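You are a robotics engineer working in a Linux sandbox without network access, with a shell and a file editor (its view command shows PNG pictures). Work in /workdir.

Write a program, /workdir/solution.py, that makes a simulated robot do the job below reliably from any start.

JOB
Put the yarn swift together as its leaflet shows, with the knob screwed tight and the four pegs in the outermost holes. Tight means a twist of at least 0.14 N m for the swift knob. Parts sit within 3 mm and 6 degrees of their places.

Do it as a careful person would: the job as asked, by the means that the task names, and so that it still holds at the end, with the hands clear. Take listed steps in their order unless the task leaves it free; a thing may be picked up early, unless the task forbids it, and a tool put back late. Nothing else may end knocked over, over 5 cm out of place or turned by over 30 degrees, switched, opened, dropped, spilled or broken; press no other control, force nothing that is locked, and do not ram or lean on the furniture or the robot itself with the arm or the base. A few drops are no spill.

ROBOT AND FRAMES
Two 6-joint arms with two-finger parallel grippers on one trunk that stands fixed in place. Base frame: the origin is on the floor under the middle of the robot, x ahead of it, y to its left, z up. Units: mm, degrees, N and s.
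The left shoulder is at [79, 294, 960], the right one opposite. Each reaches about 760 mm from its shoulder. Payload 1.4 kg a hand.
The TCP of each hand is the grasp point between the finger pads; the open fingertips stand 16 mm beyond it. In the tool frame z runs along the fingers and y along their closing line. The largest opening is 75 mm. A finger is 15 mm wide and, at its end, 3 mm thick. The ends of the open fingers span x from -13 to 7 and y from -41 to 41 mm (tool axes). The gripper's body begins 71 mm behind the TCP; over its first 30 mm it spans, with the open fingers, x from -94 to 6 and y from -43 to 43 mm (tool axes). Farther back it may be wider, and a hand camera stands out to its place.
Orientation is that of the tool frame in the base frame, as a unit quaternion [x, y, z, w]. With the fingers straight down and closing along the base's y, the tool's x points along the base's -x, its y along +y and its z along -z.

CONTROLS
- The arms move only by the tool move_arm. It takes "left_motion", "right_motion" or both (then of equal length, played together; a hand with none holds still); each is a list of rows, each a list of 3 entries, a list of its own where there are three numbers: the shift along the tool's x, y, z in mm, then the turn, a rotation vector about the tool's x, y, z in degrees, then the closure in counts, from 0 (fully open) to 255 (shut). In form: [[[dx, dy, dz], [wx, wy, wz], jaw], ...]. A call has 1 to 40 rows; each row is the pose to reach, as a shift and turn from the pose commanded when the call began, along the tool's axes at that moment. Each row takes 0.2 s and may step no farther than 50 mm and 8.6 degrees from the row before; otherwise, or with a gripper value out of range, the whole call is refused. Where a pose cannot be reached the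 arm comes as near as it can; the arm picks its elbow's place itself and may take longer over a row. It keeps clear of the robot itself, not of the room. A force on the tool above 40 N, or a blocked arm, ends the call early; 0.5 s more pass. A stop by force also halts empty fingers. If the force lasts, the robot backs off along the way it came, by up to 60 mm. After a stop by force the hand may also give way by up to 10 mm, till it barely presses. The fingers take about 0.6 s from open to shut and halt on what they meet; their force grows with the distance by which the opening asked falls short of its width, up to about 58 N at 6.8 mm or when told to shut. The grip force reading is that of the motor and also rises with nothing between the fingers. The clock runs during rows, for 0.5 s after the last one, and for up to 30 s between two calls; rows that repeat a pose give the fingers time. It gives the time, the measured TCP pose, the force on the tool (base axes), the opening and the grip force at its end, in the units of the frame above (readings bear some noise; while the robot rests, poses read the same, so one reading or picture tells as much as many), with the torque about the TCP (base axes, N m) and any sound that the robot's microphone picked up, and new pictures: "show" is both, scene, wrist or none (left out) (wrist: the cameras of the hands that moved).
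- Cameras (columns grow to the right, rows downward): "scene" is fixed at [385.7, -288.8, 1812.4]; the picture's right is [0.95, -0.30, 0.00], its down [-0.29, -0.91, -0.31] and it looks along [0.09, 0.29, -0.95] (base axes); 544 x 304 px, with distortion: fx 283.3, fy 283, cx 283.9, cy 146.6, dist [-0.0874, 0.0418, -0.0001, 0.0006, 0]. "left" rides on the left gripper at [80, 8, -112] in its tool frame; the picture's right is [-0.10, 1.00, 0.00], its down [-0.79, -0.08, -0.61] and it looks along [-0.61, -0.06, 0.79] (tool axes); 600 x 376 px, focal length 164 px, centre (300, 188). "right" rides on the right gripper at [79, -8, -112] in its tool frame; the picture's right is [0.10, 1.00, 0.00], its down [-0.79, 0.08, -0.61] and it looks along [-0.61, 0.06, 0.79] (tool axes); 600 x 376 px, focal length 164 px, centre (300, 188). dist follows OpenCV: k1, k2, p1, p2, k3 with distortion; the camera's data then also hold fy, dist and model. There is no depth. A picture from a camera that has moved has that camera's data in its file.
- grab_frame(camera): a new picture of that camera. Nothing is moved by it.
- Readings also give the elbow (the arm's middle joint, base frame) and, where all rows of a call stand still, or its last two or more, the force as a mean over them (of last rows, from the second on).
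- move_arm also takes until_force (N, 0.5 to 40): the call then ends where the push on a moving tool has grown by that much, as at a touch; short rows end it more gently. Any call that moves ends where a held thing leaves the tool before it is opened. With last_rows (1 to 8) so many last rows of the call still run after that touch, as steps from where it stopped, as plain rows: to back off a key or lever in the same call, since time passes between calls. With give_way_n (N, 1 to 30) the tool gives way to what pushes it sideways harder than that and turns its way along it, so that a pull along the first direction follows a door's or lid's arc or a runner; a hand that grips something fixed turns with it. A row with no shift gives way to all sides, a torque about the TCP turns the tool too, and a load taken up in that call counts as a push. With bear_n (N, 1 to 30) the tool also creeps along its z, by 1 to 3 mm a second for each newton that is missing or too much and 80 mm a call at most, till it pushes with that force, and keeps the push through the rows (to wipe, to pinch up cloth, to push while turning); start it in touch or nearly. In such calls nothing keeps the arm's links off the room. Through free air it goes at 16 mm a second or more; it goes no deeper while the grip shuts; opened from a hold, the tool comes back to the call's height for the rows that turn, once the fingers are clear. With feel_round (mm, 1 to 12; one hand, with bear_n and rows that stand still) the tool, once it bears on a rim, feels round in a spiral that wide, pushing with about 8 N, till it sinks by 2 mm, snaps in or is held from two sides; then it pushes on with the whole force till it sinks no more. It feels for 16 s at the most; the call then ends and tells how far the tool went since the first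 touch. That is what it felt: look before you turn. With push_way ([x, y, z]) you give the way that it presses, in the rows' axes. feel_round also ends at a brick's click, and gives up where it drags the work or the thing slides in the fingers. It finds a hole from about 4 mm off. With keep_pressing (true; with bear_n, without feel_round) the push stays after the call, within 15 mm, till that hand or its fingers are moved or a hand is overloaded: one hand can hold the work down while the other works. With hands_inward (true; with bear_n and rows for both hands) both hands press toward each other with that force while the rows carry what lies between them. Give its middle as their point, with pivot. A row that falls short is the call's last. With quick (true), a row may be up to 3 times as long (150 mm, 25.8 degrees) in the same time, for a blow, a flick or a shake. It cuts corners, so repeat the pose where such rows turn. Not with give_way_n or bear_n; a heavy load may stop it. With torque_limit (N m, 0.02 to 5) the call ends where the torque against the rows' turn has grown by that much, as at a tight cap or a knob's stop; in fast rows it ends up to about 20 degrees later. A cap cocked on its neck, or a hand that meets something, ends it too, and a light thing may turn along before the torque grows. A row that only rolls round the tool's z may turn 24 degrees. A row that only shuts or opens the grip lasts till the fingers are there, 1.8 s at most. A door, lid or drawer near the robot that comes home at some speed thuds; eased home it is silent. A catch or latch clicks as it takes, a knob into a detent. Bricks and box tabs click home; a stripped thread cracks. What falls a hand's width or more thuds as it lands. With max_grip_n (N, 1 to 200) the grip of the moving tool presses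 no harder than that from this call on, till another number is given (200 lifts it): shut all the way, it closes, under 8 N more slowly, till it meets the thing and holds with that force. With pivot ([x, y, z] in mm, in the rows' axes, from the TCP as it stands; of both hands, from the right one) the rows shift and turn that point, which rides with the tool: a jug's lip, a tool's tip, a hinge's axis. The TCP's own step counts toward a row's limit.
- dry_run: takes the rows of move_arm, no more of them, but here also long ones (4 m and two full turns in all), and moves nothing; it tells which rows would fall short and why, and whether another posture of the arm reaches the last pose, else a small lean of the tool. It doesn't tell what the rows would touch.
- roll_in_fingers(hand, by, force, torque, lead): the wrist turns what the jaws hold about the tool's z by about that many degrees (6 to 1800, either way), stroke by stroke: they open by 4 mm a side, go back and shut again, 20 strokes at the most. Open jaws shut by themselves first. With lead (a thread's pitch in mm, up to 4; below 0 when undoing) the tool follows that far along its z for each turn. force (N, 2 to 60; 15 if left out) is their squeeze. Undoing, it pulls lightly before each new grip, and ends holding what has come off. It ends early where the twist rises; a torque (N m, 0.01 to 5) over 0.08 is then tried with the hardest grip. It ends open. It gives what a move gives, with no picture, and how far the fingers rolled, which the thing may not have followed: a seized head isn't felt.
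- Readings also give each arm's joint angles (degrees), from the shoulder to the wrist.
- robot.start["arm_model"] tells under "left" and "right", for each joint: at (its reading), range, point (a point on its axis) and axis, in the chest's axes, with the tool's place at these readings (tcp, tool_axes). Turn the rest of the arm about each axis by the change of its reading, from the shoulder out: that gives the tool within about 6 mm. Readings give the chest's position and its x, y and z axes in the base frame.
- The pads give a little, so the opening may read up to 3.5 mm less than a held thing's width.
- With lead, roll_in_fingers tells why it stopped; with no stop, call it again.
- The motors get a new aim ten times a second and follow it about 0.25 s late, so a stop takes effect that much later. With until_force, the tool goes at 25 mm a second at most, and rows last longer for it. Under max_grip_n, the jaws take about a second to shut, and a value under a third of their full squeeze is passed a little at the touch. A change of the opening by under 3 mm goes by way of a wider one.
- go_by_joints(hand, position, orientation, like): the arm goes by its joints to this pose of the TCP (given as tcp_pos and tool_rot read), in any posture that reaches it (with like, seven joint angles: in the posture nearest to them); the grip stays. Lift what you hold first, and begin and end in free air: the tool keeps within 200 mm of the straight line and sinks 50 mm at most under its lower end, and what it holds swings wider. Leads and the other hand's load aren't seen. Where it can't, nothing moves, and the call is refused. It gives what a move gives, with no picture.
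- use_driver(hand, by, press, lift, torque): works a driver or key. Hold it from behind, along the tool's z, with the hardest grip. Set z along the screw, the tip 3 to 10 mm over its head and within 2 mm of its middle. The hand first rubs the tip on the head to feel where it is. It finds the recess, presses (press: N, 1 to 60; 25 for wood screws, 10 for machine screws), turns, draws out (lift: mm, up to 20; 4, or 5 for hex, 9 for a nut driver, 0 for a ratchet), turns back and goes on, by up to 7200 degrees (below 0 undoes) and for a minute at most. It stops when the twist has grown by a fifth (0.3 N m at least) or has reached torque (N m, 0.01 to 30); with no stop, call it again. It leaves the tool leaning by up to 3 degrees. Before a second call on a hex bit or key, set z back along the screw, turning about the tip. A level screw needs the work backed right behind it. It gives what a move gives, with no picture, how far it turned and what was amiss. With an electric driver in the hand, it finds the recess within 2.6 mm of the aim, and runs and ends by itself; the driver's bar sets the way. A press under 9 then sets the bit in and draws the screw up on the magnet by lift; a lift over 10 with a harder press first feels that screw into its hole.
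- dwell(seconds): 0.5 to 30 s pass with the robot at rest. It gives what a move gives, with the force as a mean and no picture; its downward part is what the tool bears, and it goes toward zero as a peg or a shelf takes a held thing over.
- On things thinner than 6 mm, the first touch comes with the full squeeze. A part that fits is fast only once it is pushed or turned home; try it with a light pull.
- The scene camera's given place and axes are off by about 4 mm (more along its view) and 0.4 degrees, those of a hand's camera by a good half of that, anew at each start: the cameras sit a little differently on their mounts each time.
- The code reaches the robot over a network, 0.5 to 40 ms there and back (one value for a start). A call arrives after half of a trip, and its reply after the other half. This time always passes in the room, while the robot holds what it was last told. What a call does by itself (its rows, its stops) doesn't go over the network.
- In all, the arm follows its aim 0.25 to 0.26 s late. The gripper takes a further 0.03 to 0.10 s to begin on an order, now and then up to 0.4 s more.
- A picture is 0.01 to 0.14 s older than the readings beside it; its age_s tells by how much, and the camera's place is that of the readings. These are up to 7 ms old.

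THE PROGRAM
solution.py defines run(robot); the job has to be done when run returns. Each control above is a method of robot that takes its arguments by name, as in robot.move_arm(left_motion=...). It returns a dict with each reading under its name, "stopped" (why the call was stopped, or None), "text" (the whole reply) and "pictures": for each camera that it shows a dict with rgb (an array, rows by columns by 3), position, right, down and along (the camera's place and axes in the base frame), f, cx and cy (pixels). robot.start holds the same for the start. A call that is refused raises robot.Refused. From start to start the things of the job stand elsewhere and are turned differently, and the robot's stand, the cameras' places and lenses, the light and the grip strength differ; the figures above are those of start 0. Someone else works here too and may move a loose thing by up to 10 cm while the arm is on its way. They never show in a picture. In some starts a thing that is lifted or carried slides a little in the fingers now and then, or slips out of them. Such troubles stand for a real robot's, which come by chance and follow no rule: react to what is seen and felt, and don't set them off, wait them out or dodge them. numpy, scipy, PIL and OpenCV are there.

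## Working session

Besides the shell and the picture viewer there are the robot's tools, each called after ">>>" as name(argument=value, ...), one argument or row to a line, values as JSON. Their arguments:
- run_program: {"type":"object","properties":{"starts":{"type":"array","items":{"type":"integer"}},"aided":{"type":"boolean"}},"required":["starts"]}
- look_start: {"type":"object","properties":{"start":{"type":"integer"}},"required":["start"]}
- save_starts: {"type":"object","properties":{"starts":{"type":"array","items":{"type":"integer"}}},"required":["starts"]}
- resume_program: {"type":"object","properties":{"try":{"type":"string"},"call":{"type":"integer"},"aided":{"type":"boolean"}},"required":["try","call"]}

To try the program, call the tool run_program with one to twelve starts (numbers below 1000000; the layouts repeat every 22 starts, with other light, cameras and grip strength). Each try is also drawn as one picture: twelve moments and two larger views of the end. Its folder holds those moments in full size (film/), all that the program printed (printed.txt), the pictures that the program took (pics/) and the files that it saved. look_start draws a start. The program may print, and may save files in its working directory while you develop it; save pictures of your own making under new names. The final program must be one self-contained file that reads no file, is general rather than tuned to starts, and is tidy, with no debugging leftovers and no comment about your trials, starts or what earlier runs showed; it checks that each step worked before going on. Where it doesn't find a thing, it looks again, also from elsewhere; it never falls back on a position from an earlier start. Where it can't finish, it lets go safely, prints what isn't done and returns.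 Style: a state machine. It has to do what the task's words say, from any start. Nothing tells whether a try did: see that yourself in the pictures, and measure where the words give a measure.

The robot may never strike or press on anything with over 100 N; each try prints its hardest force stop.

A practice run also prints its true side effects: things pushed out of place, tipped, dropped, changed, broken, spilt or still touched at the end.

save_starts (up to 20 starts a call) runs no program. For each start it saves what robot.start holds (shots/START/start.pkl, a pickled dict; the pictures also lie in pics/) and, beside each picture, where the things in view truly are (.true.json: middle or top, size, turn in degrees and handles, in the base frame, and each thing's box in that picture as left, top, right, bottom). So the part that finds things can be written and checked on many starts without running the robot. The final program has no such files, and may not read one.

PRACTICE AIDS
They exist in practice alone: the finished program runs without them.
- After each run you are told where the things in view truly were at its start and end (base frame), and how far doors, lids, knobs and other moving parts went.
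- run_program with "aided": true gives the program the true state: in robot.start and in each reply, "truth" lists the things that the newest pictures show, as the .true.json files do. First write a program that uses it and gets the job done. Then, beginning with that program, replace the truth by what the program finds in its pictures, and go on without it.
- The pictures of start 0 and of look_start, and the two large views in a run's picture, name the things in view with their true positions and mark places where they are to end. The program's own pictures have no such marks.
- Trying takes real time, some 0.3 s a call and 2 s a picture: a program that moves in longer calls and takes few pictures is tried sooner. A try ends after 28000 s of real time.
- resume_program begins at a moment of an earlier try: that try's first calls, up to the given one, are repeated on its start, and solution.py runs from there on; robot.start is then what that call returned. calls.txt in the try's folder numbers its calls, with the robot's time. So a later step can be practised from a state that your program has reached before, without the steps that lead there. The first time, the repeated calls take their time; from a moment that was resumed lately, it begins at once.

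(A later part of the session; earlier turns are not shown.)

View /workdir/runs/043_start17/film.png

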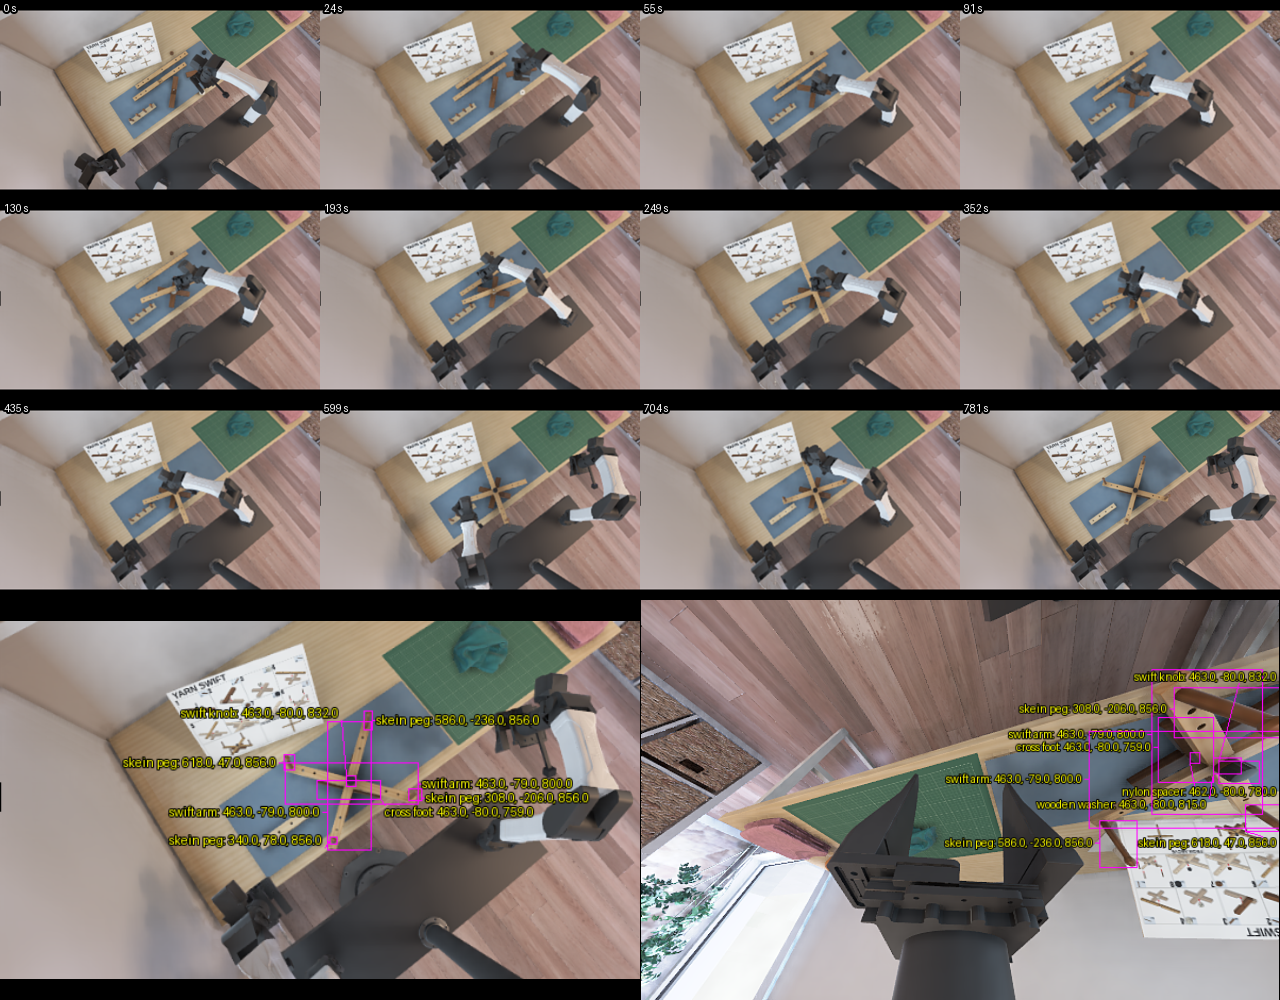

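```bash
cd /workdir && grep -h TEXT runs/043_*/log.txt | cut -c1-150 | head; sed -n '/fetch spacer/,/insert spacer/p' runs/043_start21/log.txt | cut -c1-150 | head -20; sed -n '/insert knob/,/verify knob/p' runs/043_start21/log.txt | tr -s ' ' | cut -c1-170; sed -n '/inspect inspection/,$p' runs/043_start4/log.txt | cut -c1-130 | head -24
```

```text
== 43 t70.9 fetch spacer
  43   planned spacer r c 0.4 off  -3 z19 pitch 24 roll  0 seat 6
  45 r pick      0.86 [ 557. -262.  818.] F[-0. -0.  1.] w51.3 spacer 1.00/43 [ 553.9 -237.2  760. ] y-0.0 t0.0
!! 45 spacer/fetch: the spacer lies elsewhere ['pick']
== 45 t76.1 recover spacer
== 45 t76.1 fetch spacer
  45   planned spacer r c 0.4 off  -3 z19 pitch 24 roll  0 seat 5
  47 r pick      0.79 [ 551. -240.  814.] F[ 3. -0. -0.] w51.3 spacer 0.02/41 [ 553.9 -237.3  760. ] y-0.0 t0.0
  48 r pick      0.80 [ 551. -240.  814.] F[ 3. -0. -0.] w51.3 spacer 0.17/37 [ 576.3 -226.3  760. ] y-0.0 t0.0
!! 48 spacer/fetch: the spacer is not where it was ['pick', 'sight']
== 48 t78.5 recover spacer
  50 r overlook  0.88 [ 412. -279.  970.] F[-0. -0. -2.] w75.1
  52 r overlook  0.86 [ 432. -180.  947.] F[2. 0. 0.] w75.1
  54 r overlook  0.93 [ 412. -278.  970.] F[-3.  0. -2.] w75.1
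  56 r overlook  0.92 [ 432. -179.  949.] F[1. 0. 2.] w75.1
  57   find spacer True [ 540. -174.  749.] y-0 t0
== 57 t91.8 fetch spacer
  57   planned spacer r c 0.4 off  -3 z19 pitch 24 roll  0 seat 5
  59 r pick      0.85 [ 537. -174.  818.] F[-3. -1.  0.] w52.0 spacer 1.00/41 [ 540.3 -174.5  760. ] y-0.0 t0.0
  61 r pick      0.88 [ 537. -176.  797.] F[ 0. -1.  1.] w52.0 spacer 0.99/41 [ 540.4 -174.5  760. ] y-0.0 t0.0
== 197 t309.0 insert knob
 200 r hover 0.94 [469. 12. 872.] F[-3. -2. -0.] w30.9 knob 0.85/18 [471.4 15.1 863.5] y109.3 t0.4 miss[-0.4 -0. 34.3][ 0.1 -1.3 32.5]
 202 r hover 0.93 [468. 12. 857.] F[-1. -0. -0.] w30.9 knob 0.84/18 [470.2 15.1 848.2] y109.6 t0.7 miss[-0.7 0.1 34.6][-0.5 -2.5 17.2]
 204 r hover 0.93 [467. 11. 852.] F[ 1. -1. -1.] w30.9 knob 0.77/18 [469.2 15. 843. ] y109.7 t0.4 miss[-0.3 0.3 34.8][-1.6 -2.8 12. ]
 206 r hover 0.93 [469. 13. 854.] F[-3. -2. 0.] w30.9 knob 0.84/17 [471. 16.6 845.2] y109.7 t0.2 miss[-0.2 0.2 34.8][-1.4 -0.4 14.2]
 208 r hover 0.93 [469. 12. 852.] F[ 2. 1. -0.] w30.9 knob 0.78/18 [470.9 16. 843. ] y109.7 t0.1 miss[-0. 0.1 34.8][-1. -0.8 12. ]
 211 r height 0.92 [470. 12. 848.] F[-2. -0. 1.] w30.9 knob 0.60/19 [472.4 16.1 839.1] y109.6 t0.6 miss[ 0.5 -0.2 34.6][0.2 0.3 8.1]
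 213 r height 0.89 [469. 17. 848.] F[-2. -2. 4.] w30.9 knob 0.48/19 [472.8 16.4 838.9] y39.6 t0.6 miss[ 0.6 0. -35.5][0.6 0.3 7.9]
 215 r height 0.90 [471. 18. 853.] F[ 0. -1. -1.] w30.9 knob 0.72/18 [474.7 17.2 843.8] y39.5 t0.9 miss[ 0.9 -0.1 -35.7][ 1.2 2.3 12.8]
 217 r hover 0.90 [470. 18. 853.] F[ 2. 1. -0.] w30.9 knob 0.74/19 [474.5 17.1 843.6] y39.5 t0.7 miss[ 0.8 0. -35.7][ 1.1 2. 12.6]
 219 r hover 0.92 [467. 14. 858.] F[4. 3. 0.] w30.9 knob 0.80/17 [470.4 15.8 848.7] y78.1 t0.6 miss[-0.5 0.4 3.1][-1.1 -1.7 17.7]
 221 r hover 0.91 [466. 11. 852.] F[ 4. 3. -1.] w30.9 knob 0.80/17 [469.5 13.1 843.2] y78.4 t0.4 miss[-0.3 0.3 3.3][-0.1 -3.9 12.2]
 223 r hover 0.93 [468. 13. 854.] F[-3. -2. 0.] w30.9 knob 0.84/19 [471.4 14.7 845.3] y78.3 t0.2 miss[-0.2 -0.1 3.2][ 0.9 -2. 14.3]
 225 r hover 0.93 [468. 12. 854.] F[-5. -2. -0.] w30.9 knob 0.84/19 [471.6 14.3 844.7] y78.3 t0.3 miss[-0.3 -0. 3.3][ 0.9 -1.8 13.7]
 228 r height 0.90 [470. 15. 847.] F[-2. -2. 4.] w30.9 knob 0.46/19 [473.3 16.7 838.3] y78.3 t1.6 miss[ 1.4 -0.9 3.3][0.7 1.1 7.3]
 230 r height 0.90 [470. 15. 847.] F[-4. -3. 2.] w30.9 knob 0.46/19 [474.1 17.4 838.3] y78.5 t1.1 miss[ 0.8 -0.8 3.4][0.7 1.4 7.3]
 232 r height 0.90 [470. 15. 847.] F[-3. -3. 2.] w30.9 knob 0.45/19 [474. 17. 838.2] y78.5 t1.2 miss[ 1. -0.7 3.3][0.7 1.2 7.2]
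 234 r height 0.90 [471. 15. 847.] F[-4. -2. 1.] w30.9 knob 0.48/19 [474.8 17.3 838.3] y78.4 t1.0 miss[ 0.8 -0.6 3.2][0.6 1.4 7.3]
 236 r height 0.90 [470. 19. 847.] F[-4. -4. 4.] w30.9 knob 0.48/19 [473.2 16.3 838.3] y9.1 t0.5 miss[ 0.5 -0.3 -66.3][ 0.6 -0.6 7.3]
 238 r height 0.91 [470. 19. 847.] F[-6. -5. -4.] w30.9 knob 0.53/19 [473.2 15.9 838.7] y8.9 t0.5 miss[ 0.4 -0.3 -66.4][ 0.4 -0.7 7.7]
== 241 t377.3 verify knob
== 403 t719.0 inspect inspection
 405 r turn_arms 0.92 [ 558. -110.  856.] F[ 0. -0.  0.] w45.6 lower 0.92/43 [464.  -69.4 800.3] y-114.0 t0.2
 407 r turn_arms 0.94 [ 558. -110.  833.] F[-0. -0.  3.] w45.6 lower 1.00/52 [464.  -69.7 800.3] y-114.1 t0.2
 413 r turn_arms 0.83 [ 519. -158.  849.] F[-0.  1. -2.] w41.5 lower 0.20/40 [463.3 -70.3 800.3] y-148.1 t0.2
 413   turn_arms -34 skew 0.4
 416 l overlook  0.90 [416. 240. 969.] F[-5.  1. -2.] w74.8
 418 l overlook  0.88 [436. 141. 948.] F[ 3. -1.  1.] w74.8
 421 r overlook  0.86 [ 418. -338.  971.] F[-4. -0. -2.] w74.5
 423 r overlook  0.89 [ 435. -239.  946.] F[ 0. -0. -0.] w74.5
!! 423 inspection/inspect: the arms do not lie over the feet []
== 423 t760.5 recover inspection
== 423 t760.5 inspect inspection
 425 r turn_arms 0.88 [ 509. -165.  855.] F[-2. -1. -0.] w45.6 lower 0.88/62 [463.6 -70.2 800.3] y-153.6 t0.3
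 427 r turn_arms 0.89 [ 511. -164.  834.] F[0. 0. 1.] w45.6 lower 0.91/61 [463.5 -70.1 800.3] y-153.7 t0.3
 433 r turn_arms 0.94 [ 519. -161.  850.] F[ 0. -0. -1.] w41.5 lower 0.83/61 [463.7 -70.2 800.3] y-150.4 t0.3
 433   turn_arms 6 skew 2.1
 436 l overlook  0.91 [416. 241. 969.] F[-3.  1. -2.] w74.8
 438 l overlook  0.90 [437. 142. 946.] F[ 3. -2.  1.] w74.8
 441 r overlook  0.86 [ 417. -338.  970.] F[-4. -0. -2.] w74.5
 443 r overlook  0.90 [ 435. -238.  947.] F[ 2. -1. -1.] w74.5
== 443 t799.7 withdraw inspection
END [] {'inspection': 1} real 1278 cpu 67
```

```bash
cd /workdir; ls; wc -l src/*.py; cat src/70_skills.py
```

```text
dev
pics
runs
shots
solution.py
src
start0
v
  123 src/10_math.py
  178 src/20_shapes.py
  215 src/30_vision.py
  343 src/40_hand.py
  188 src/50_bench.py
  228 src/60_find.py
  342 src/70_skills.py
  226 src/80_job.py
 1843 total
# --------------------------------------------------------------------------------------- skills

SLIDE = np.array([3., .3, 3., 1., 4., 1.])
STRIDE = 20
CIRCLES = spin(Z, np.arange(1, 25) * 30.)[:, :2, 0] * np.interp(range(24), (-1, 2, 20, 23), (0, 1, 1, 0))[:, None]
ROSETTE = spin(Z, np.arange(1, 31) * 6.)[:, :, 0] * np.sin(np.arange(1, 31) * np.pi / 6)[:, None]


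class Lost(Trouble):
    """A part is not where it was thought to be."""

    def __init__(self, part):
        super().__init__(f'the {part.kind} is not where it was')
        self.part = part


class Worker(Finder):
    """What the hands can do with the parts."""

    def sight(self, hand, part, doubt=SLIDE):
        """Look at a part that should be in view."""
        for width in (1, 2.5):
            fit = self.look(hand, part, np.multiply(doubt, width))
            if fit and fit.match(*self.riders(part)) > (.25 if part is hand.load else .37):
                return
        raise Lost(part)

    def pick(self, plan):
        """Close in on a part, looking on the way, and pinch it."""
        hand, part = plan.hand, plan.part
        first, clear = part.world(), part.shape.height - plan.grasp[2, 3] + 24

        def grasp(height=0.):
            return self.within_reach(hand, above(part.world() @ plan.grasp, height))

        self.make_room(hand)
        self.travel(hand, grasp(clear + 22), part.shape.width + FINGER_ROOM)
        for height in (clear, 0, 0, 0):
            self.sight(hand, part, ON_PLANE * 5)
            if norm(part.world()[:3, 3] - first[:3, 3]) > 6:
                raise Trouble(f'the {part.kind} lies elsewhere')
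            miss = hand.T[:3, 3] - grasp()[:3, 3]
            if norm(miss[:2]) < 2 and -2 < miss[2] < 1.2:
                break
            hand.line(grasp(height), 8)
        hand.grip(0, rows=6)
        if not -4 < hand.width - part.shape.width < 6:
            raise Lost(part)
        part.doubt(ON_PLANE * 1.5)
        self.sight(hand, part, FREE * 2)
        hand.origin = part.world()
        part.put(part.world(), hand.node, 0)
        rolled = np.degrees(np.arcsin(plan.grasp[2, 1])) * np.sign(plan.grasp[1, 1])
        hand.load, hand.hold = part, about(apply(part.T, Z * 9), spin(part.T[:3, 0], rolled / 2)) @ part.T

    def let_go(self, hand, parent=None):
        part = hand.load
        hand.grip(part.shape.width + 12)
        part.put(part.world(), parent, FREE * 1.5)
        hand.load = None
        self.rise(hand, part.world()[2, 3] + part.shape.height + 34 - hand.T[2, 3])

    def put_back(self, hand):
        """Set the held part down where it was taken from."""
        part = hand.load
        if norm(part.world()[:2, 3] - hand.origin[:2, 3]) > 15:
            self.rise(hand, max(BOARD_TOP + BOLT_TIP + 12 - part.world()[2, 3], 10))
            self.travel(hand, self.within_reach(hand, above(hand.origin, 30) @ inv(part.T)))
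        hand.line(above(hand.origin, -1) @ inv(part.T), 4)
        self.let_go(hand)

    def back_off(self, hand):
        """Open the fingers and lift them from among the things."""
        if hand.adrift or self.clearance(hand.T, hand.width) < 15:
            hand.grip(min(hand.width + 12, OPEN))
            self.rise(hand, 60)

    def miss(self, hand, seat):
        """Where the held part is, seen from its seat."""
        return untwist(inv(seat()) @ hand.load.world())

    def hover(self, hand, seat, height, offset=1.3, turn=3.):
        """Bring the held part to just above a height over its seat, to within an offset and a turn."""
        part = hand.load
        for margin in (9, 5, 4, 4, 4):
            self.sight(hand, part)
            miss = self.miss(hand, seat)
            if norm(miss[:2]) < offset and abs(miss[5]) < turn and miss[2] < height + 11:
                break
            hand.line(above(seat(), height + margin) @ inv(part.T), 4)

    def approach(self, hand, seat, mouth):
        """Carry the held part over its seat; it meets bolt or hole `mouth` mm above that."""
        if norm(self.miss(hand, seat)[:2]) > 15:
            self.rise(hand, 25)
            self.travel(hand, self.within_reach(hand, above(seat(), mouth + 22) @ inv(hand.load.T)))
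        else:
            self.rise(hand, max(mouth + 6 - self.miss(hand, seat)[2], 4))
        self.hover(hand, seat, mouth)

    def feel(self, hand, seat, height, size):
        """Lead the held part to and fro over the bolt's tip, with so light a touch that it slides."""
        hand.trace(above(shift(size * ROSETTE) @ seat(), height + np.linspace(.5, -3.5, len(ROSETTE))) @ inv(hand.load.T))

    def wiggle(self, hand, seat, height, size):
        """Press the held part down and work it round the bolt, rocking it as it goes."""
        way = twist(CIRCLES @ [(size + 4, 0, 0, 0, 2, 0), (0, size + 4, 0, 2, 0, 0)])
        hand.trace(above(seat(), height + 9) @ way @ shift(-9 * Z) @ inv(hand.load.T), push=-3 * Z, at=seat()[:3, 3])

    def sink(self, hand, seat, goal, search, *sizes):
        """Lower the held part to a height over its seat, searching where it sticks; tells whether it got there."""
        for size in (*sizes, None):
            hand.line(above(seat(), goal - 3) @ inv(hand.load.T), 4)
            self.sight(hand, hand.load)
            miss = self.miss(hand, seat)
            if norm(miss[:2]) > 7:
                break
            if miss[2] < goal + 2.5:
                return True
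            if size:
                search(hand, seat, miss[2], size)
        return False

    def thread(self, hand, seat, mouth):
        """Get the hole of the held part over the bolt and slide it down to its seat."""
        for _ in range(4):
            miss = self.miss(hand, seat)
            if miss[2] > mouth - 4 or norm(miss[:2]) > 7:
                self.approach(hand, seat, mouth)
                if not self.sink(hand, seat, mouth - 6.5, self.feel, 3, 4):
                    continue
            if hand.load.kind in NOTCH:
                hand.line(above(seat(), 21) @ inv(hand.load.T), 5)
                self.hover(hand, seat, 10, 4, .6)
            if self.sink(hand, seat, 0, self.wiggle, 3, 5):
                return
        raise Trouble(f'the {hand.load.kind} does not go down the bolt')

    def catch_thread(self, hand, mouth):
        """Set the held knob on the bolt and turn it till a light pull no longer lifts it."""
        knob, rim = hand.load, mouth
        first, last = self.stroke(hand, inv(knob.T))
        sweep = min(first - last, 70)

        def seat(turned=0.):
            return self.on_bolt(BOLT_TIP - mouth, start - turned)

        def height():
            self.look(hand)
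            return self.miss(hand, seat)[2]

        for start in last + sweep + (first - last - sweep) * np.array([.4, 0, .8]):
            self.approach(hand, seat, mouth)
            hand.line(above(seat(), rim - 5) @ inv(knob.T), 3)
            level = height()
            for size in (2.5, 3.5, 4.5):
                if level > rim - 1.7:
                    hand.trace(shift(size * ROSETTE) @ above(seat(), rim - 4) @ inv(knob.T), push=-1.5 * Z)
                    level = height()
            turn = above(seat(sweep * eased(sweep, 8)), level) @ inv(knob.T)
            hand.trace(turn, push=-5 * Z)
            level = height()
            hand.line(above(hand.T, 3), 3, push=3 * Z)
            if height() < level + 2.5 and norm(self.miss(hand, seat)[:2]) < 4:
                hand.line(above(seat(sweep), level) @ inv(knob.T), 3)
                return
            rim = np.clip(level, mouth - 3, mouth + 3)
        raise Trouble('the knob does not catch the thread')

    def plug(self, hand, seat, arm):
        """Sweep the held peg's pin over the hole till it drops in. The arm rocks at the lightest push."""
        peg, sweep = hand.load, 3.5 * np.sin(np.linspace(0, 2 * np.pi, 13)[1:])

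        def depth():
            known = arm.cov
            arm.doubt((0, 0, 0, 0, 1, 0))
            self.sight(hand, arm, (0, 0, 0, 0, 2, 0))
            miss = self.miss(hand, seat)
            arm.T, arm.cov = upright(arm.T), known
            return miss[2] if norm(miss[:2]) < 4 else np.inf

        for _ in range(3):
            self.approach(hand, seat, PIN)
            hand.line(above(seat(), 9) @ inv(peg.T), 3)
            for aside in (0, 1.5, -1.5):
                along, across = arm.world()[:3, :2].T
                hand.trace(shift(np.outer(sweep, along) + aside * across) @ above(seat(), 9) @ inv(peg.T))
                if depth() < 11.5:
                    hand.line(seat() @ inv(peg.T), 3)
                    if depth() < 6:
                        return
                    break
        raise Trouble('the peg does not go into its hole')

    def pull(self, part):
        """Hook the shut fingers behind a bar that lies far off and draw it nearer; tells whether that could be done."""
        T, best, ways = part.world(), None, np.arange(0, 130, STRIDE)
        inward = T[:3, 1] * -np.sign(T[0, 1])

        def stride(start, offset):
            """The bar's pose after one more stride: off its middle, the hook also turns it."""
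            turn = np.degrees(STRIDE / part.shape.length) * np.tanh(offset / 30) * np.cross(T[:3, 0], inward)[2] * 1.3
            return shift(inward * STRIDE) @ about(apply(start, X * offset), spin(Z, turn)) @ start

        def free(at):
            return self.gaps(apply(above(at, np.array([8, 45])), part.shape.hull()), [part]).min() > 3

        offset, heading, pitch, roll = grid(range(-200, 201, 20), range(-30, 31, 15), range(30, 56, 5), (-90, 0, 90)).T
        R = aim(bearing(-inward) + heading, pitch) @ spin(Z, roll)
        behind = part.shape.width / 2 + 5 + 15 * np.tan(np.radians(pitch + 8))
        starts = pose(R, T[:3, 3] + np.outer(offset, T[:3, 0]) - np.outer(behind, inward) + Z * 3.5 - R @ (2, 0, 16))
        for hand in self.hands:
            room = np.minimum(hand.calibration.inverse(starts)[1], hand.calibration.inverse(above(starts, 22))[1])
            cost = np.where(room > 4, 14 / np.maximum(room, 4) + abs(offset) / 30 + pitch / 12, np.inf)
            for i in np.argsort(cost):
                if cost[i] - ways[-1] / 15 >= (best[0] if best else np.inf):
                    break
                if self.clearance(starts[i], 0) > -2.5 and free(stride(T, offset[i])):
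                    clear = self.clearance(above(shift(np.outer(ways + 6, inward)) @ starts[i], 3), 0, [part]) > 2
                    way = ways[np.cumprod(clear) > 0].max(initial=0)
                    if way and (best is None or cost[i] - way / 15 < best[0]):
                        best = cost[i] - way / 15, hand, starts[i], offset[i], way
        if best is None:
            return False
        _, hand, start, offset, way = best
        self.make_room(hand)
        self.travel(hand, self.within_reach(hand, above(start, 40)), 0)
        for height in (20, 0, 0, 0):
            self.sight(hand, part, ON_PLANE * 5)
            if norm(part.world()[:3, 3] - T[:3, 3]) > 6:
                raise Trouble(f'the {part.kind} lies elsewhere')
            if hand.T[2, 3] < start[2, 3] + 1.5:
                break
            hand.line(above(start, height), 8)
        gone = 0
        while gone < way and free(stride(part.world(), offset)):
            gone += STRIDE
            hand.line(shift(inward * (gone + 5) - Z * 2) @ start, 7, push=inward * 2 - Z * 3)
            part.put(stride(part.world(), offset), None, (3, 1, 0, 0, 0, 0))
            part.doubt((0, 5, 0, 0, 0, 2.5), part.world() @ shift(X * offset))
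            self.look(hand, part, ON_PLANE * 6)
        hand.line(self.within_reach(hand, shift(inward * (gone - 6) + Z * 25) @ start))
        self.sight(hand, part, (6, 20, 0, 0, 0, 5))
        return True

    def turn_arms(self, angle):
        """Straddle a spoke with the fingers and lead it round the bolt."""
        lower, best = self.things['lower'], None
        turning = self.riders(lower)
        spokes = [0, 180] + [90, 270] * (self.things['upper'] in turning)
        spoke, radius, heading, pitch = grid(spokes, (80, 110, 140), (0, 180), range(-10, 41, 10)).T
        R = aim(heading, pitch)
        holds = pose(spin(Z, spoke)) @ pose(R, np.outer(radius, X) + Z * 6 - R @ (2, 0, 16))
        for share in (1, 2, 3, 4):
            arc = lower.world() @ pose(spin(Z, np.linspace(0, angle / share, 7)))[:, None] @ holds
            for hand in self.hands:
                room = np.minimum(hand.calibration.inverse(arc)[1].min(0),
                                  hand.calibration.inverse(above(arc[[0, -1]], 25))[1].min(0))
                cost = np.where(room > 6, 40 / np.maximum(room, 6) + abs(pitch - 15) / 30 - radius / 100, np.inf)
                for i in np.argsort(cost):
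                    if cost[i] >= (best[0] if best else np.inf):
                        break
                    if self.clearance(arc[0, i], 46) > 1 and self.clearance(arc[:, i], 46, turning).min() > 4:
                        best = cost[i], hand, holds[i]
            if best:
                break
        else:
            raise Trouble('no hand can turn the arms')
        _, hand, hold = best
        self.make_room(hand)
        self.travel(hand, self.within_reach(hand, above(lower.world() @ hold, 40)), 46)
        for height in (18, 0):
            self.sight(hand, lower, Z_TURN * 4)
            hand.line(above(lower.world() @ hold, height), 8)
        hand.grip(33)
        arc = lower.world() @ pose(spin(Z, angle / share * eased(abs(angle / share), 5)))
        hand.trace(arc @ hold)
        lower.T = lower.T @ pose(spin(Z, angle / share))
        lower.doubt(Z_TURN * 2)
        self.things['base'].doubt(ON_PLANE * 2)
        hand.grip(42)
        self.rise(hand, 35)
        self.sight(hand, lower, Z_TURN * 8)

    def on_bolt(self, height, yaw=0.):
        return shift(self.things['base'].world()[:3, 3] + Z * height) @ pose(spin(Z, yaw))

    def stroke(self, hand, hold):
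        """The first and last yaw of the widest clockwise turn of the knob that a hand can follow."""
        yaws = bearing(self.on_bolt(0)[:3, 3] - hand.kinematics.points[0]) - bearing(-hold[:3, 0]) + np.arange(-90, 91, 4)
        tools = self.on_bolt(72, yaws) @ hold
        room = np.minimum(hand.calibration.inverse(tools)[1], hand.calibration.inverse(above(tools, 20))[1] + 4)
        blocked = np.flatnonzero(np.r_[1, (room < 10) | (self.clearance(tools, 44, [self.things['knob']]) < 1), 1])
        i = np.argmax(np.diff(blocked))
        return yaws[max(blocked[i + 1] - 2, 0)], yaws[blocked[i]]

    def tighten(self):
        """Screw the knob down, stroke by stroke, till it takes more than the twist that is asked."""
        knob, base = self.things['knob'], self.things['base']

        def merit(option):
            _, hold, first, last = option
            return min(first - last, 160) - 60 * abs(hold[2, 0] + .25)

        holds = above(grasps('knob')[0][:26:2], 2)
        hand, hold, first, last = max(((hand, hold, *self.stroke(hand, hold)) for hand in self.hands for hold in holds),
                                      key=merit)
        if first - last < 24:
            raise Trouble('no hand can turn the knob')

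        def tools(start, end, rate=7.5):
            return self.on_bolt(knob.T[2, 3], np.linspace(start, end, int(abs(end - start) / rate) + 2)[1:]) @ hold

        self.make_room(hand)
        self.travel(hand, self.within_reach(hand, self.on_bolt(knob.T[2, 3] + 35, first) @ hold), 46)
        yaw, snug, idle = first, False, [.06]
        for _ in range(int(3200 / (first - last)) + 6):
            base.doubt((1, 1, 0, 0, 0, 6 if snug else 2))
            self.sight(hand, knob, FREE * 2)
            hand.line(self.on_bolt(knob.T[2, 3], yaw) @ hold, 6)
            hand.grip(0, 26 if snug else 13, rows=3)
            if abs(hand.width - knob.shape.width) > 4:
                raise Trouble('the fingers did not meet the knob')
            for end in yaw - np.array([8, 14, 20]) if snug else np.linspace(first, last, int((first - last) / 46) + 2)[1:]:
                hand.trace(tools(yaw, end, 3 if snug else 7.5), push=-(5 if snug else 3.5) * Z)
                knob.T[2, 3] = max(knob.T[2, 3] - (yaw - end) / 360, 72.5)
                yaw, torque = end, hand.torque[2] - np.median(idle)
                if torque > (.2 if snug else .08):
                    break
                idle += [] if snug else [hand.torque[2]]
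            if snug and torque > .16:
                hand.trace(tools(yaw, yaw), 2, jaw=jaw_for(46))
                self.rise(hand, 35)
                return
            snug = torque > .08
            back = (first + last) / 2 + 10 if snug else first
            hand.trace(tools(yaw, back), 3, jaw=jaw_for(46))
            yaw = back
            knob.doubt((0, 0, .3, 0, 0, 0))
        raise Trouble('the knob does not get tight')
```

```bash
cd /workdir; cat src/80_job.py
```

```text
# -------------------------------------------------------------------------------------- the job

STACK = dict(foot=0, spacer=20, lower=42, upper=42, washer=60, knob=72)
ANY_YAW = np.arange(0, 360, 15.)
EASY = 5.5
TRIES = 7


class Job(Worker):
    """The leaflet's steps as a state machine: each state is a method that returns the next one."""

    def __init__(self, robot):
        super().__init__(robot)
        self.done, self.failures, self.moves = set(), collections.Counter(), collections.Counter()
        self.step, self.trouble = 'survey', None
        self.plan = self.holder = self.place = None

    def run(self):
        state = self.begin
        while state:
            try:
                state = state()
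            except (Trouble, self.robot.Refused) as trouble:
                self.trouble = trouble
                self.failures[self.step] += 1
                if state == self.give_up:
                    break
                state = self.recover if self.failures[self.step] < TRIES else self.give_up
        if self.left_to_do():
            print(f'Not done: {", ".join(self.left_to_do())}; {self.trouble}.')

    def left_to_do(self):
        return [step for step in ('survey', *STACK, 'tightening', *PEGS, 'inspection') if step not in self.done]

    def mouth(self):
        """How far over its seat the present part meets the bolt or the hole."""
        return PIN if self.step in PEGS else BOLT_TIP - STACK[self.step] - NOTCH.get(self.step, 0)

    def seat(self):
        return self.holder.world() @ self.place

    def seats(self):
        """Where the present part may go: what it would ride on, its pose on that, and a cost."""
        base, lower, upper = (self.things[name] for name in ('base', 'lower', 'upper'))
        if self.step in PEGS:
            taken = [self.things[peg].world()[:3, 3] for peg in PEGS if peg in self.done]
            return [(arm, pose(spin(Z, yaw), (x, 0, arm.shape.height - PIN)), 0)
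                    for arm in (lower, upper) for x in (-OUTER_HOLE, OUTER_HOLE) for yaw in ANY_YAW
                    if all(norm(apply(arm.world(), X * x) - place) > 20 for place in taken)]
        if self.step in ('foot', 'upper'):
            return [(base if self.step == 'foot' else lower, pose(spin(Z, yaw)), 0) for yaw in (90, 270)]
        if self.step == 'lower':
            aside = 105 if upper.world()[1, 3] > 0 else 75
            return [(base, inv(base.world()) @ self.on_bolt(STACK['lower'], yaw), abs(wrap(yaw - aside, 180)) / 5)
                    for yaw in ANY_YAW if self.arms_clear(np.array([yaw]))]
        return [(base, pose(spin(Z, yaw), Z * STACK[self.step]), 0) for yaw in ANY_YAW]

    def arms_clear(self, yaws):
        """Whether the crossed arms pass everything that isn't part of the swift at these yaws."""
        base, arms = self.things['base'], [self.things['lower'], self.things['upper']]
        cross = self.on_bolt(STACK['lower'], np.r_[yaws, yaws + 90])
        own = self.riders(base) + arms
        return self.gaps(apply(cross, SHAPES['lower'].hull()), own).min() > 6

    def planned(self):
        """Work out how to take the present part to a seat; tells whether there is a way."""
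        holders, places, costs = zip(*self.seats())
        seats = np.array([holder.world() @ place for holder, place in zip(holders, places)])
        self.plan = self.best_plan(self.things[self.step], seats, self.mouth() + NOTCH.get(self.step, 0) + 10, np.array(costs))
        if self.plan:
            self.holder, self.place = holders[self.plan.seat], places[self.plan.seat]
        return self.plan is not None

    def skew(self):
        """By how much the arms have to turn to lie over the feet."""
        lower, upper = self.things['lower'], self.things['upper']
        play = wrap(bearing(upper.T[:3, 0]), 90) if upper.parent is lower else 0
        return -wrap(bearing(lower.T[:3, 0]) + play / 2, 90)

    def may_turn(self, angle):
        return self.arms_clear(bearing(self.things['lower'].world()[:3, 0]) + np.linspace(0, angle, 2 + int(abs(angle) / 3)))

    def turn_by(self, angle):
        lower = self.things['lower']
        for _ in range(6):
            before = bearing(lower.T[:3, 0])
            self.turn_arms(angle)
            angle -= wrap(bearing(lower.T[:3, 0]) - before)
            if abs(angle) < 8:
                return

    def regain(self, part):
        """Look for a lost part from above: first where it was, with what it rides on, then everywhere."""
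        bottom = part.lineage()[-1]
        hand = self.hands[int(part.world()[1, 3] < 0)]
        riders = self.riders(bottom)
        for _ in itertools.islice(self.overlook(hand), 1, 2):
            for sigma in ((6, 6, 0, 0, 0, 4), (35, 35, 0, 0, 0, 18)) if len(riders) > 1 else ():
                fit = self.look(hand, bottom, sigma)
                if fit and fit.match(*riders) > .6:
                    if fit.shown(part) < 5 or fit.match(part) > .35:
                        return
                    bottom = part
                    break
        self.search(next(name for name, thing in self.things.items() if thing is bottom))

    # The states

    def begin(self):
        self.survey()
        self.done.add('survey')
        return self.choose

    def choose(self):
        """Go on with the first step that isn't done."""
        if not self.left_to_do():
            return self.withdraw
        self.step = self.left_to_do()[0]
        return dict(survey=self.begin, tightening=self.screw_down, inspection=self.inspect).get(self.step, self.fetch)

    def fetch(self):
        if self.step not in self.things:
            self.search(self.step)
        if not self.planned() or self.plan.cost > EASY and not self.moves[self.step]:
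            return self.bring_in_reach
        self.pick(self.plan)
        return self.insert

    def bring_in_reach(self):
        """Turn the arms out of the way, or draw a far bar nearer."""
        lower, part, plan = self.things['lower'], self.things[self.step], self.plan
        self.moves[self.step] += 1
        if self.moves[self.step] < 6:
            now = lower.T
            for angle in sorted(self.skew() + np.arange(-90, 91, 22.5), key=lambda a: abs(a) - 40 * (a == self.skew())):
                if 'lower' in self.done and abs(angle) > 8 and self.may_turn(angle):
                    lower.T = now @ pose(spin(Z, angle))
                    helps, lower.T = self.planned() and (plan is None or self.plan.cost < plan.cost - 3), now
                    if helps and (self.plan.cost < EASY or not part.shape.boxes):
                        self.turn_by(angle)
                        return self.fetch
            if part.shape.boxes and self.pull(part):
                return self.fetch
        if plan is None:
            raise Trouble(f'no hand can take the {self.step} to its place')
        return self.fetch

    def insert(self):
        hand = self.plan.hand
        if self.step in PEGS:
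            self.plug(hand, self.seat, self.holder)
        elif self.step == 'knob':
            self.catch_thread(hand, self.mouth())
        else:
            self.thread(hand, self.seat, self.mouth())
        self.let_go(hand, self.holder)
        return self.verify

    def verify(self):
        """See that the part sits where it belongs now that it is let go."""
        part, place = self.plan.part, self.place
        part.T[:2, 3], part.cov = place[:2, 3], np.diag(np.square([.6, .6, 1.5, 1.5, 1.5, 1.5]))
        self.sight(self.plan.hand, part, (1, 1, 4, 1, 1, 2))
        miss = part.T[:3, 3] - place[:3, 3]
        if self.step == 'knob':
            place = above(place, np.clip(miss[2], 0, self.mouth()))
        elif self.step == 'lower':
            place = pose(upright(part.T)[:3, :3], place[:3, 3])
        if norm(part.T[:3, 3] - place[:3, 3]) > 3.5 or lean(part.T) > 6:
            raise Trouble(f'the {self.step} does not sit right')
        part.put(self.holder.world() @ place, self.holder, (.6, .6, .3, *[.7 * (self.step in PEGS)] * 2, 0))
        self.done.add(self.step)
        return self.choose

    def screw_down(self):
        self.tighten()
        self.done.add('tightening')
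        return self.choose

    def inspect(self):
        """Turn the arms over the feet and look the swift over from both sides."""
        for _ in range(4):
            if abs(self.skew()) < 2.5:
                break
            self.turn_arms(self.skew())
        views = [view for hand in self.hands for view in itertools.islice(self.overlook(hand), 1, 2)]
        fit = Fit(views, list(self.things.values()), (2,))
        for name in ('foot', 'lower', 'upper', 'knob', *PEGS):
            if fit.shown(self.things[name]) > 8 and fit.match(self.things[name]) < .3:
                raise Trouble(f'the {name} does not show in its place')
        if abs(self.skew()) > 4:
            raise Trouble('the arms do not lie over the feet')
        self.done.add('inspection')
        return self.choose

    def recover(self):
        """After a trouble: go on with a part that is still held, else draw back and find what is lost."""
        lost = self.trouble.part if isinstance(self.trouble, Lost) else None
        for hand in self.hands:
            part = hand.load
            if part and hand.width < part.shape.width - 6:
                part.put(upright(above(part.world(), BOARD_TOP - part.world()[2, 3])), None, 0)
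                hand.load, lost = None, part
            elif part and self.failures[self.step] % 2 and lost is None:
                return self.insert
            elif part:
                self.put_back(hand)
            self.back_off(hand)
        if lost:
            self.regain(lost)
        return self.choose

    def withdraw(self):
        for hand in self.hands:
            self.park(hand)

    def give_up(self):
        for hand in self.hands:
            if hand.load:
                self.put_back(hand)
            self.back_off(hand)
        return self.withdraw()


def run(robot):
    Job(robot).run()
```

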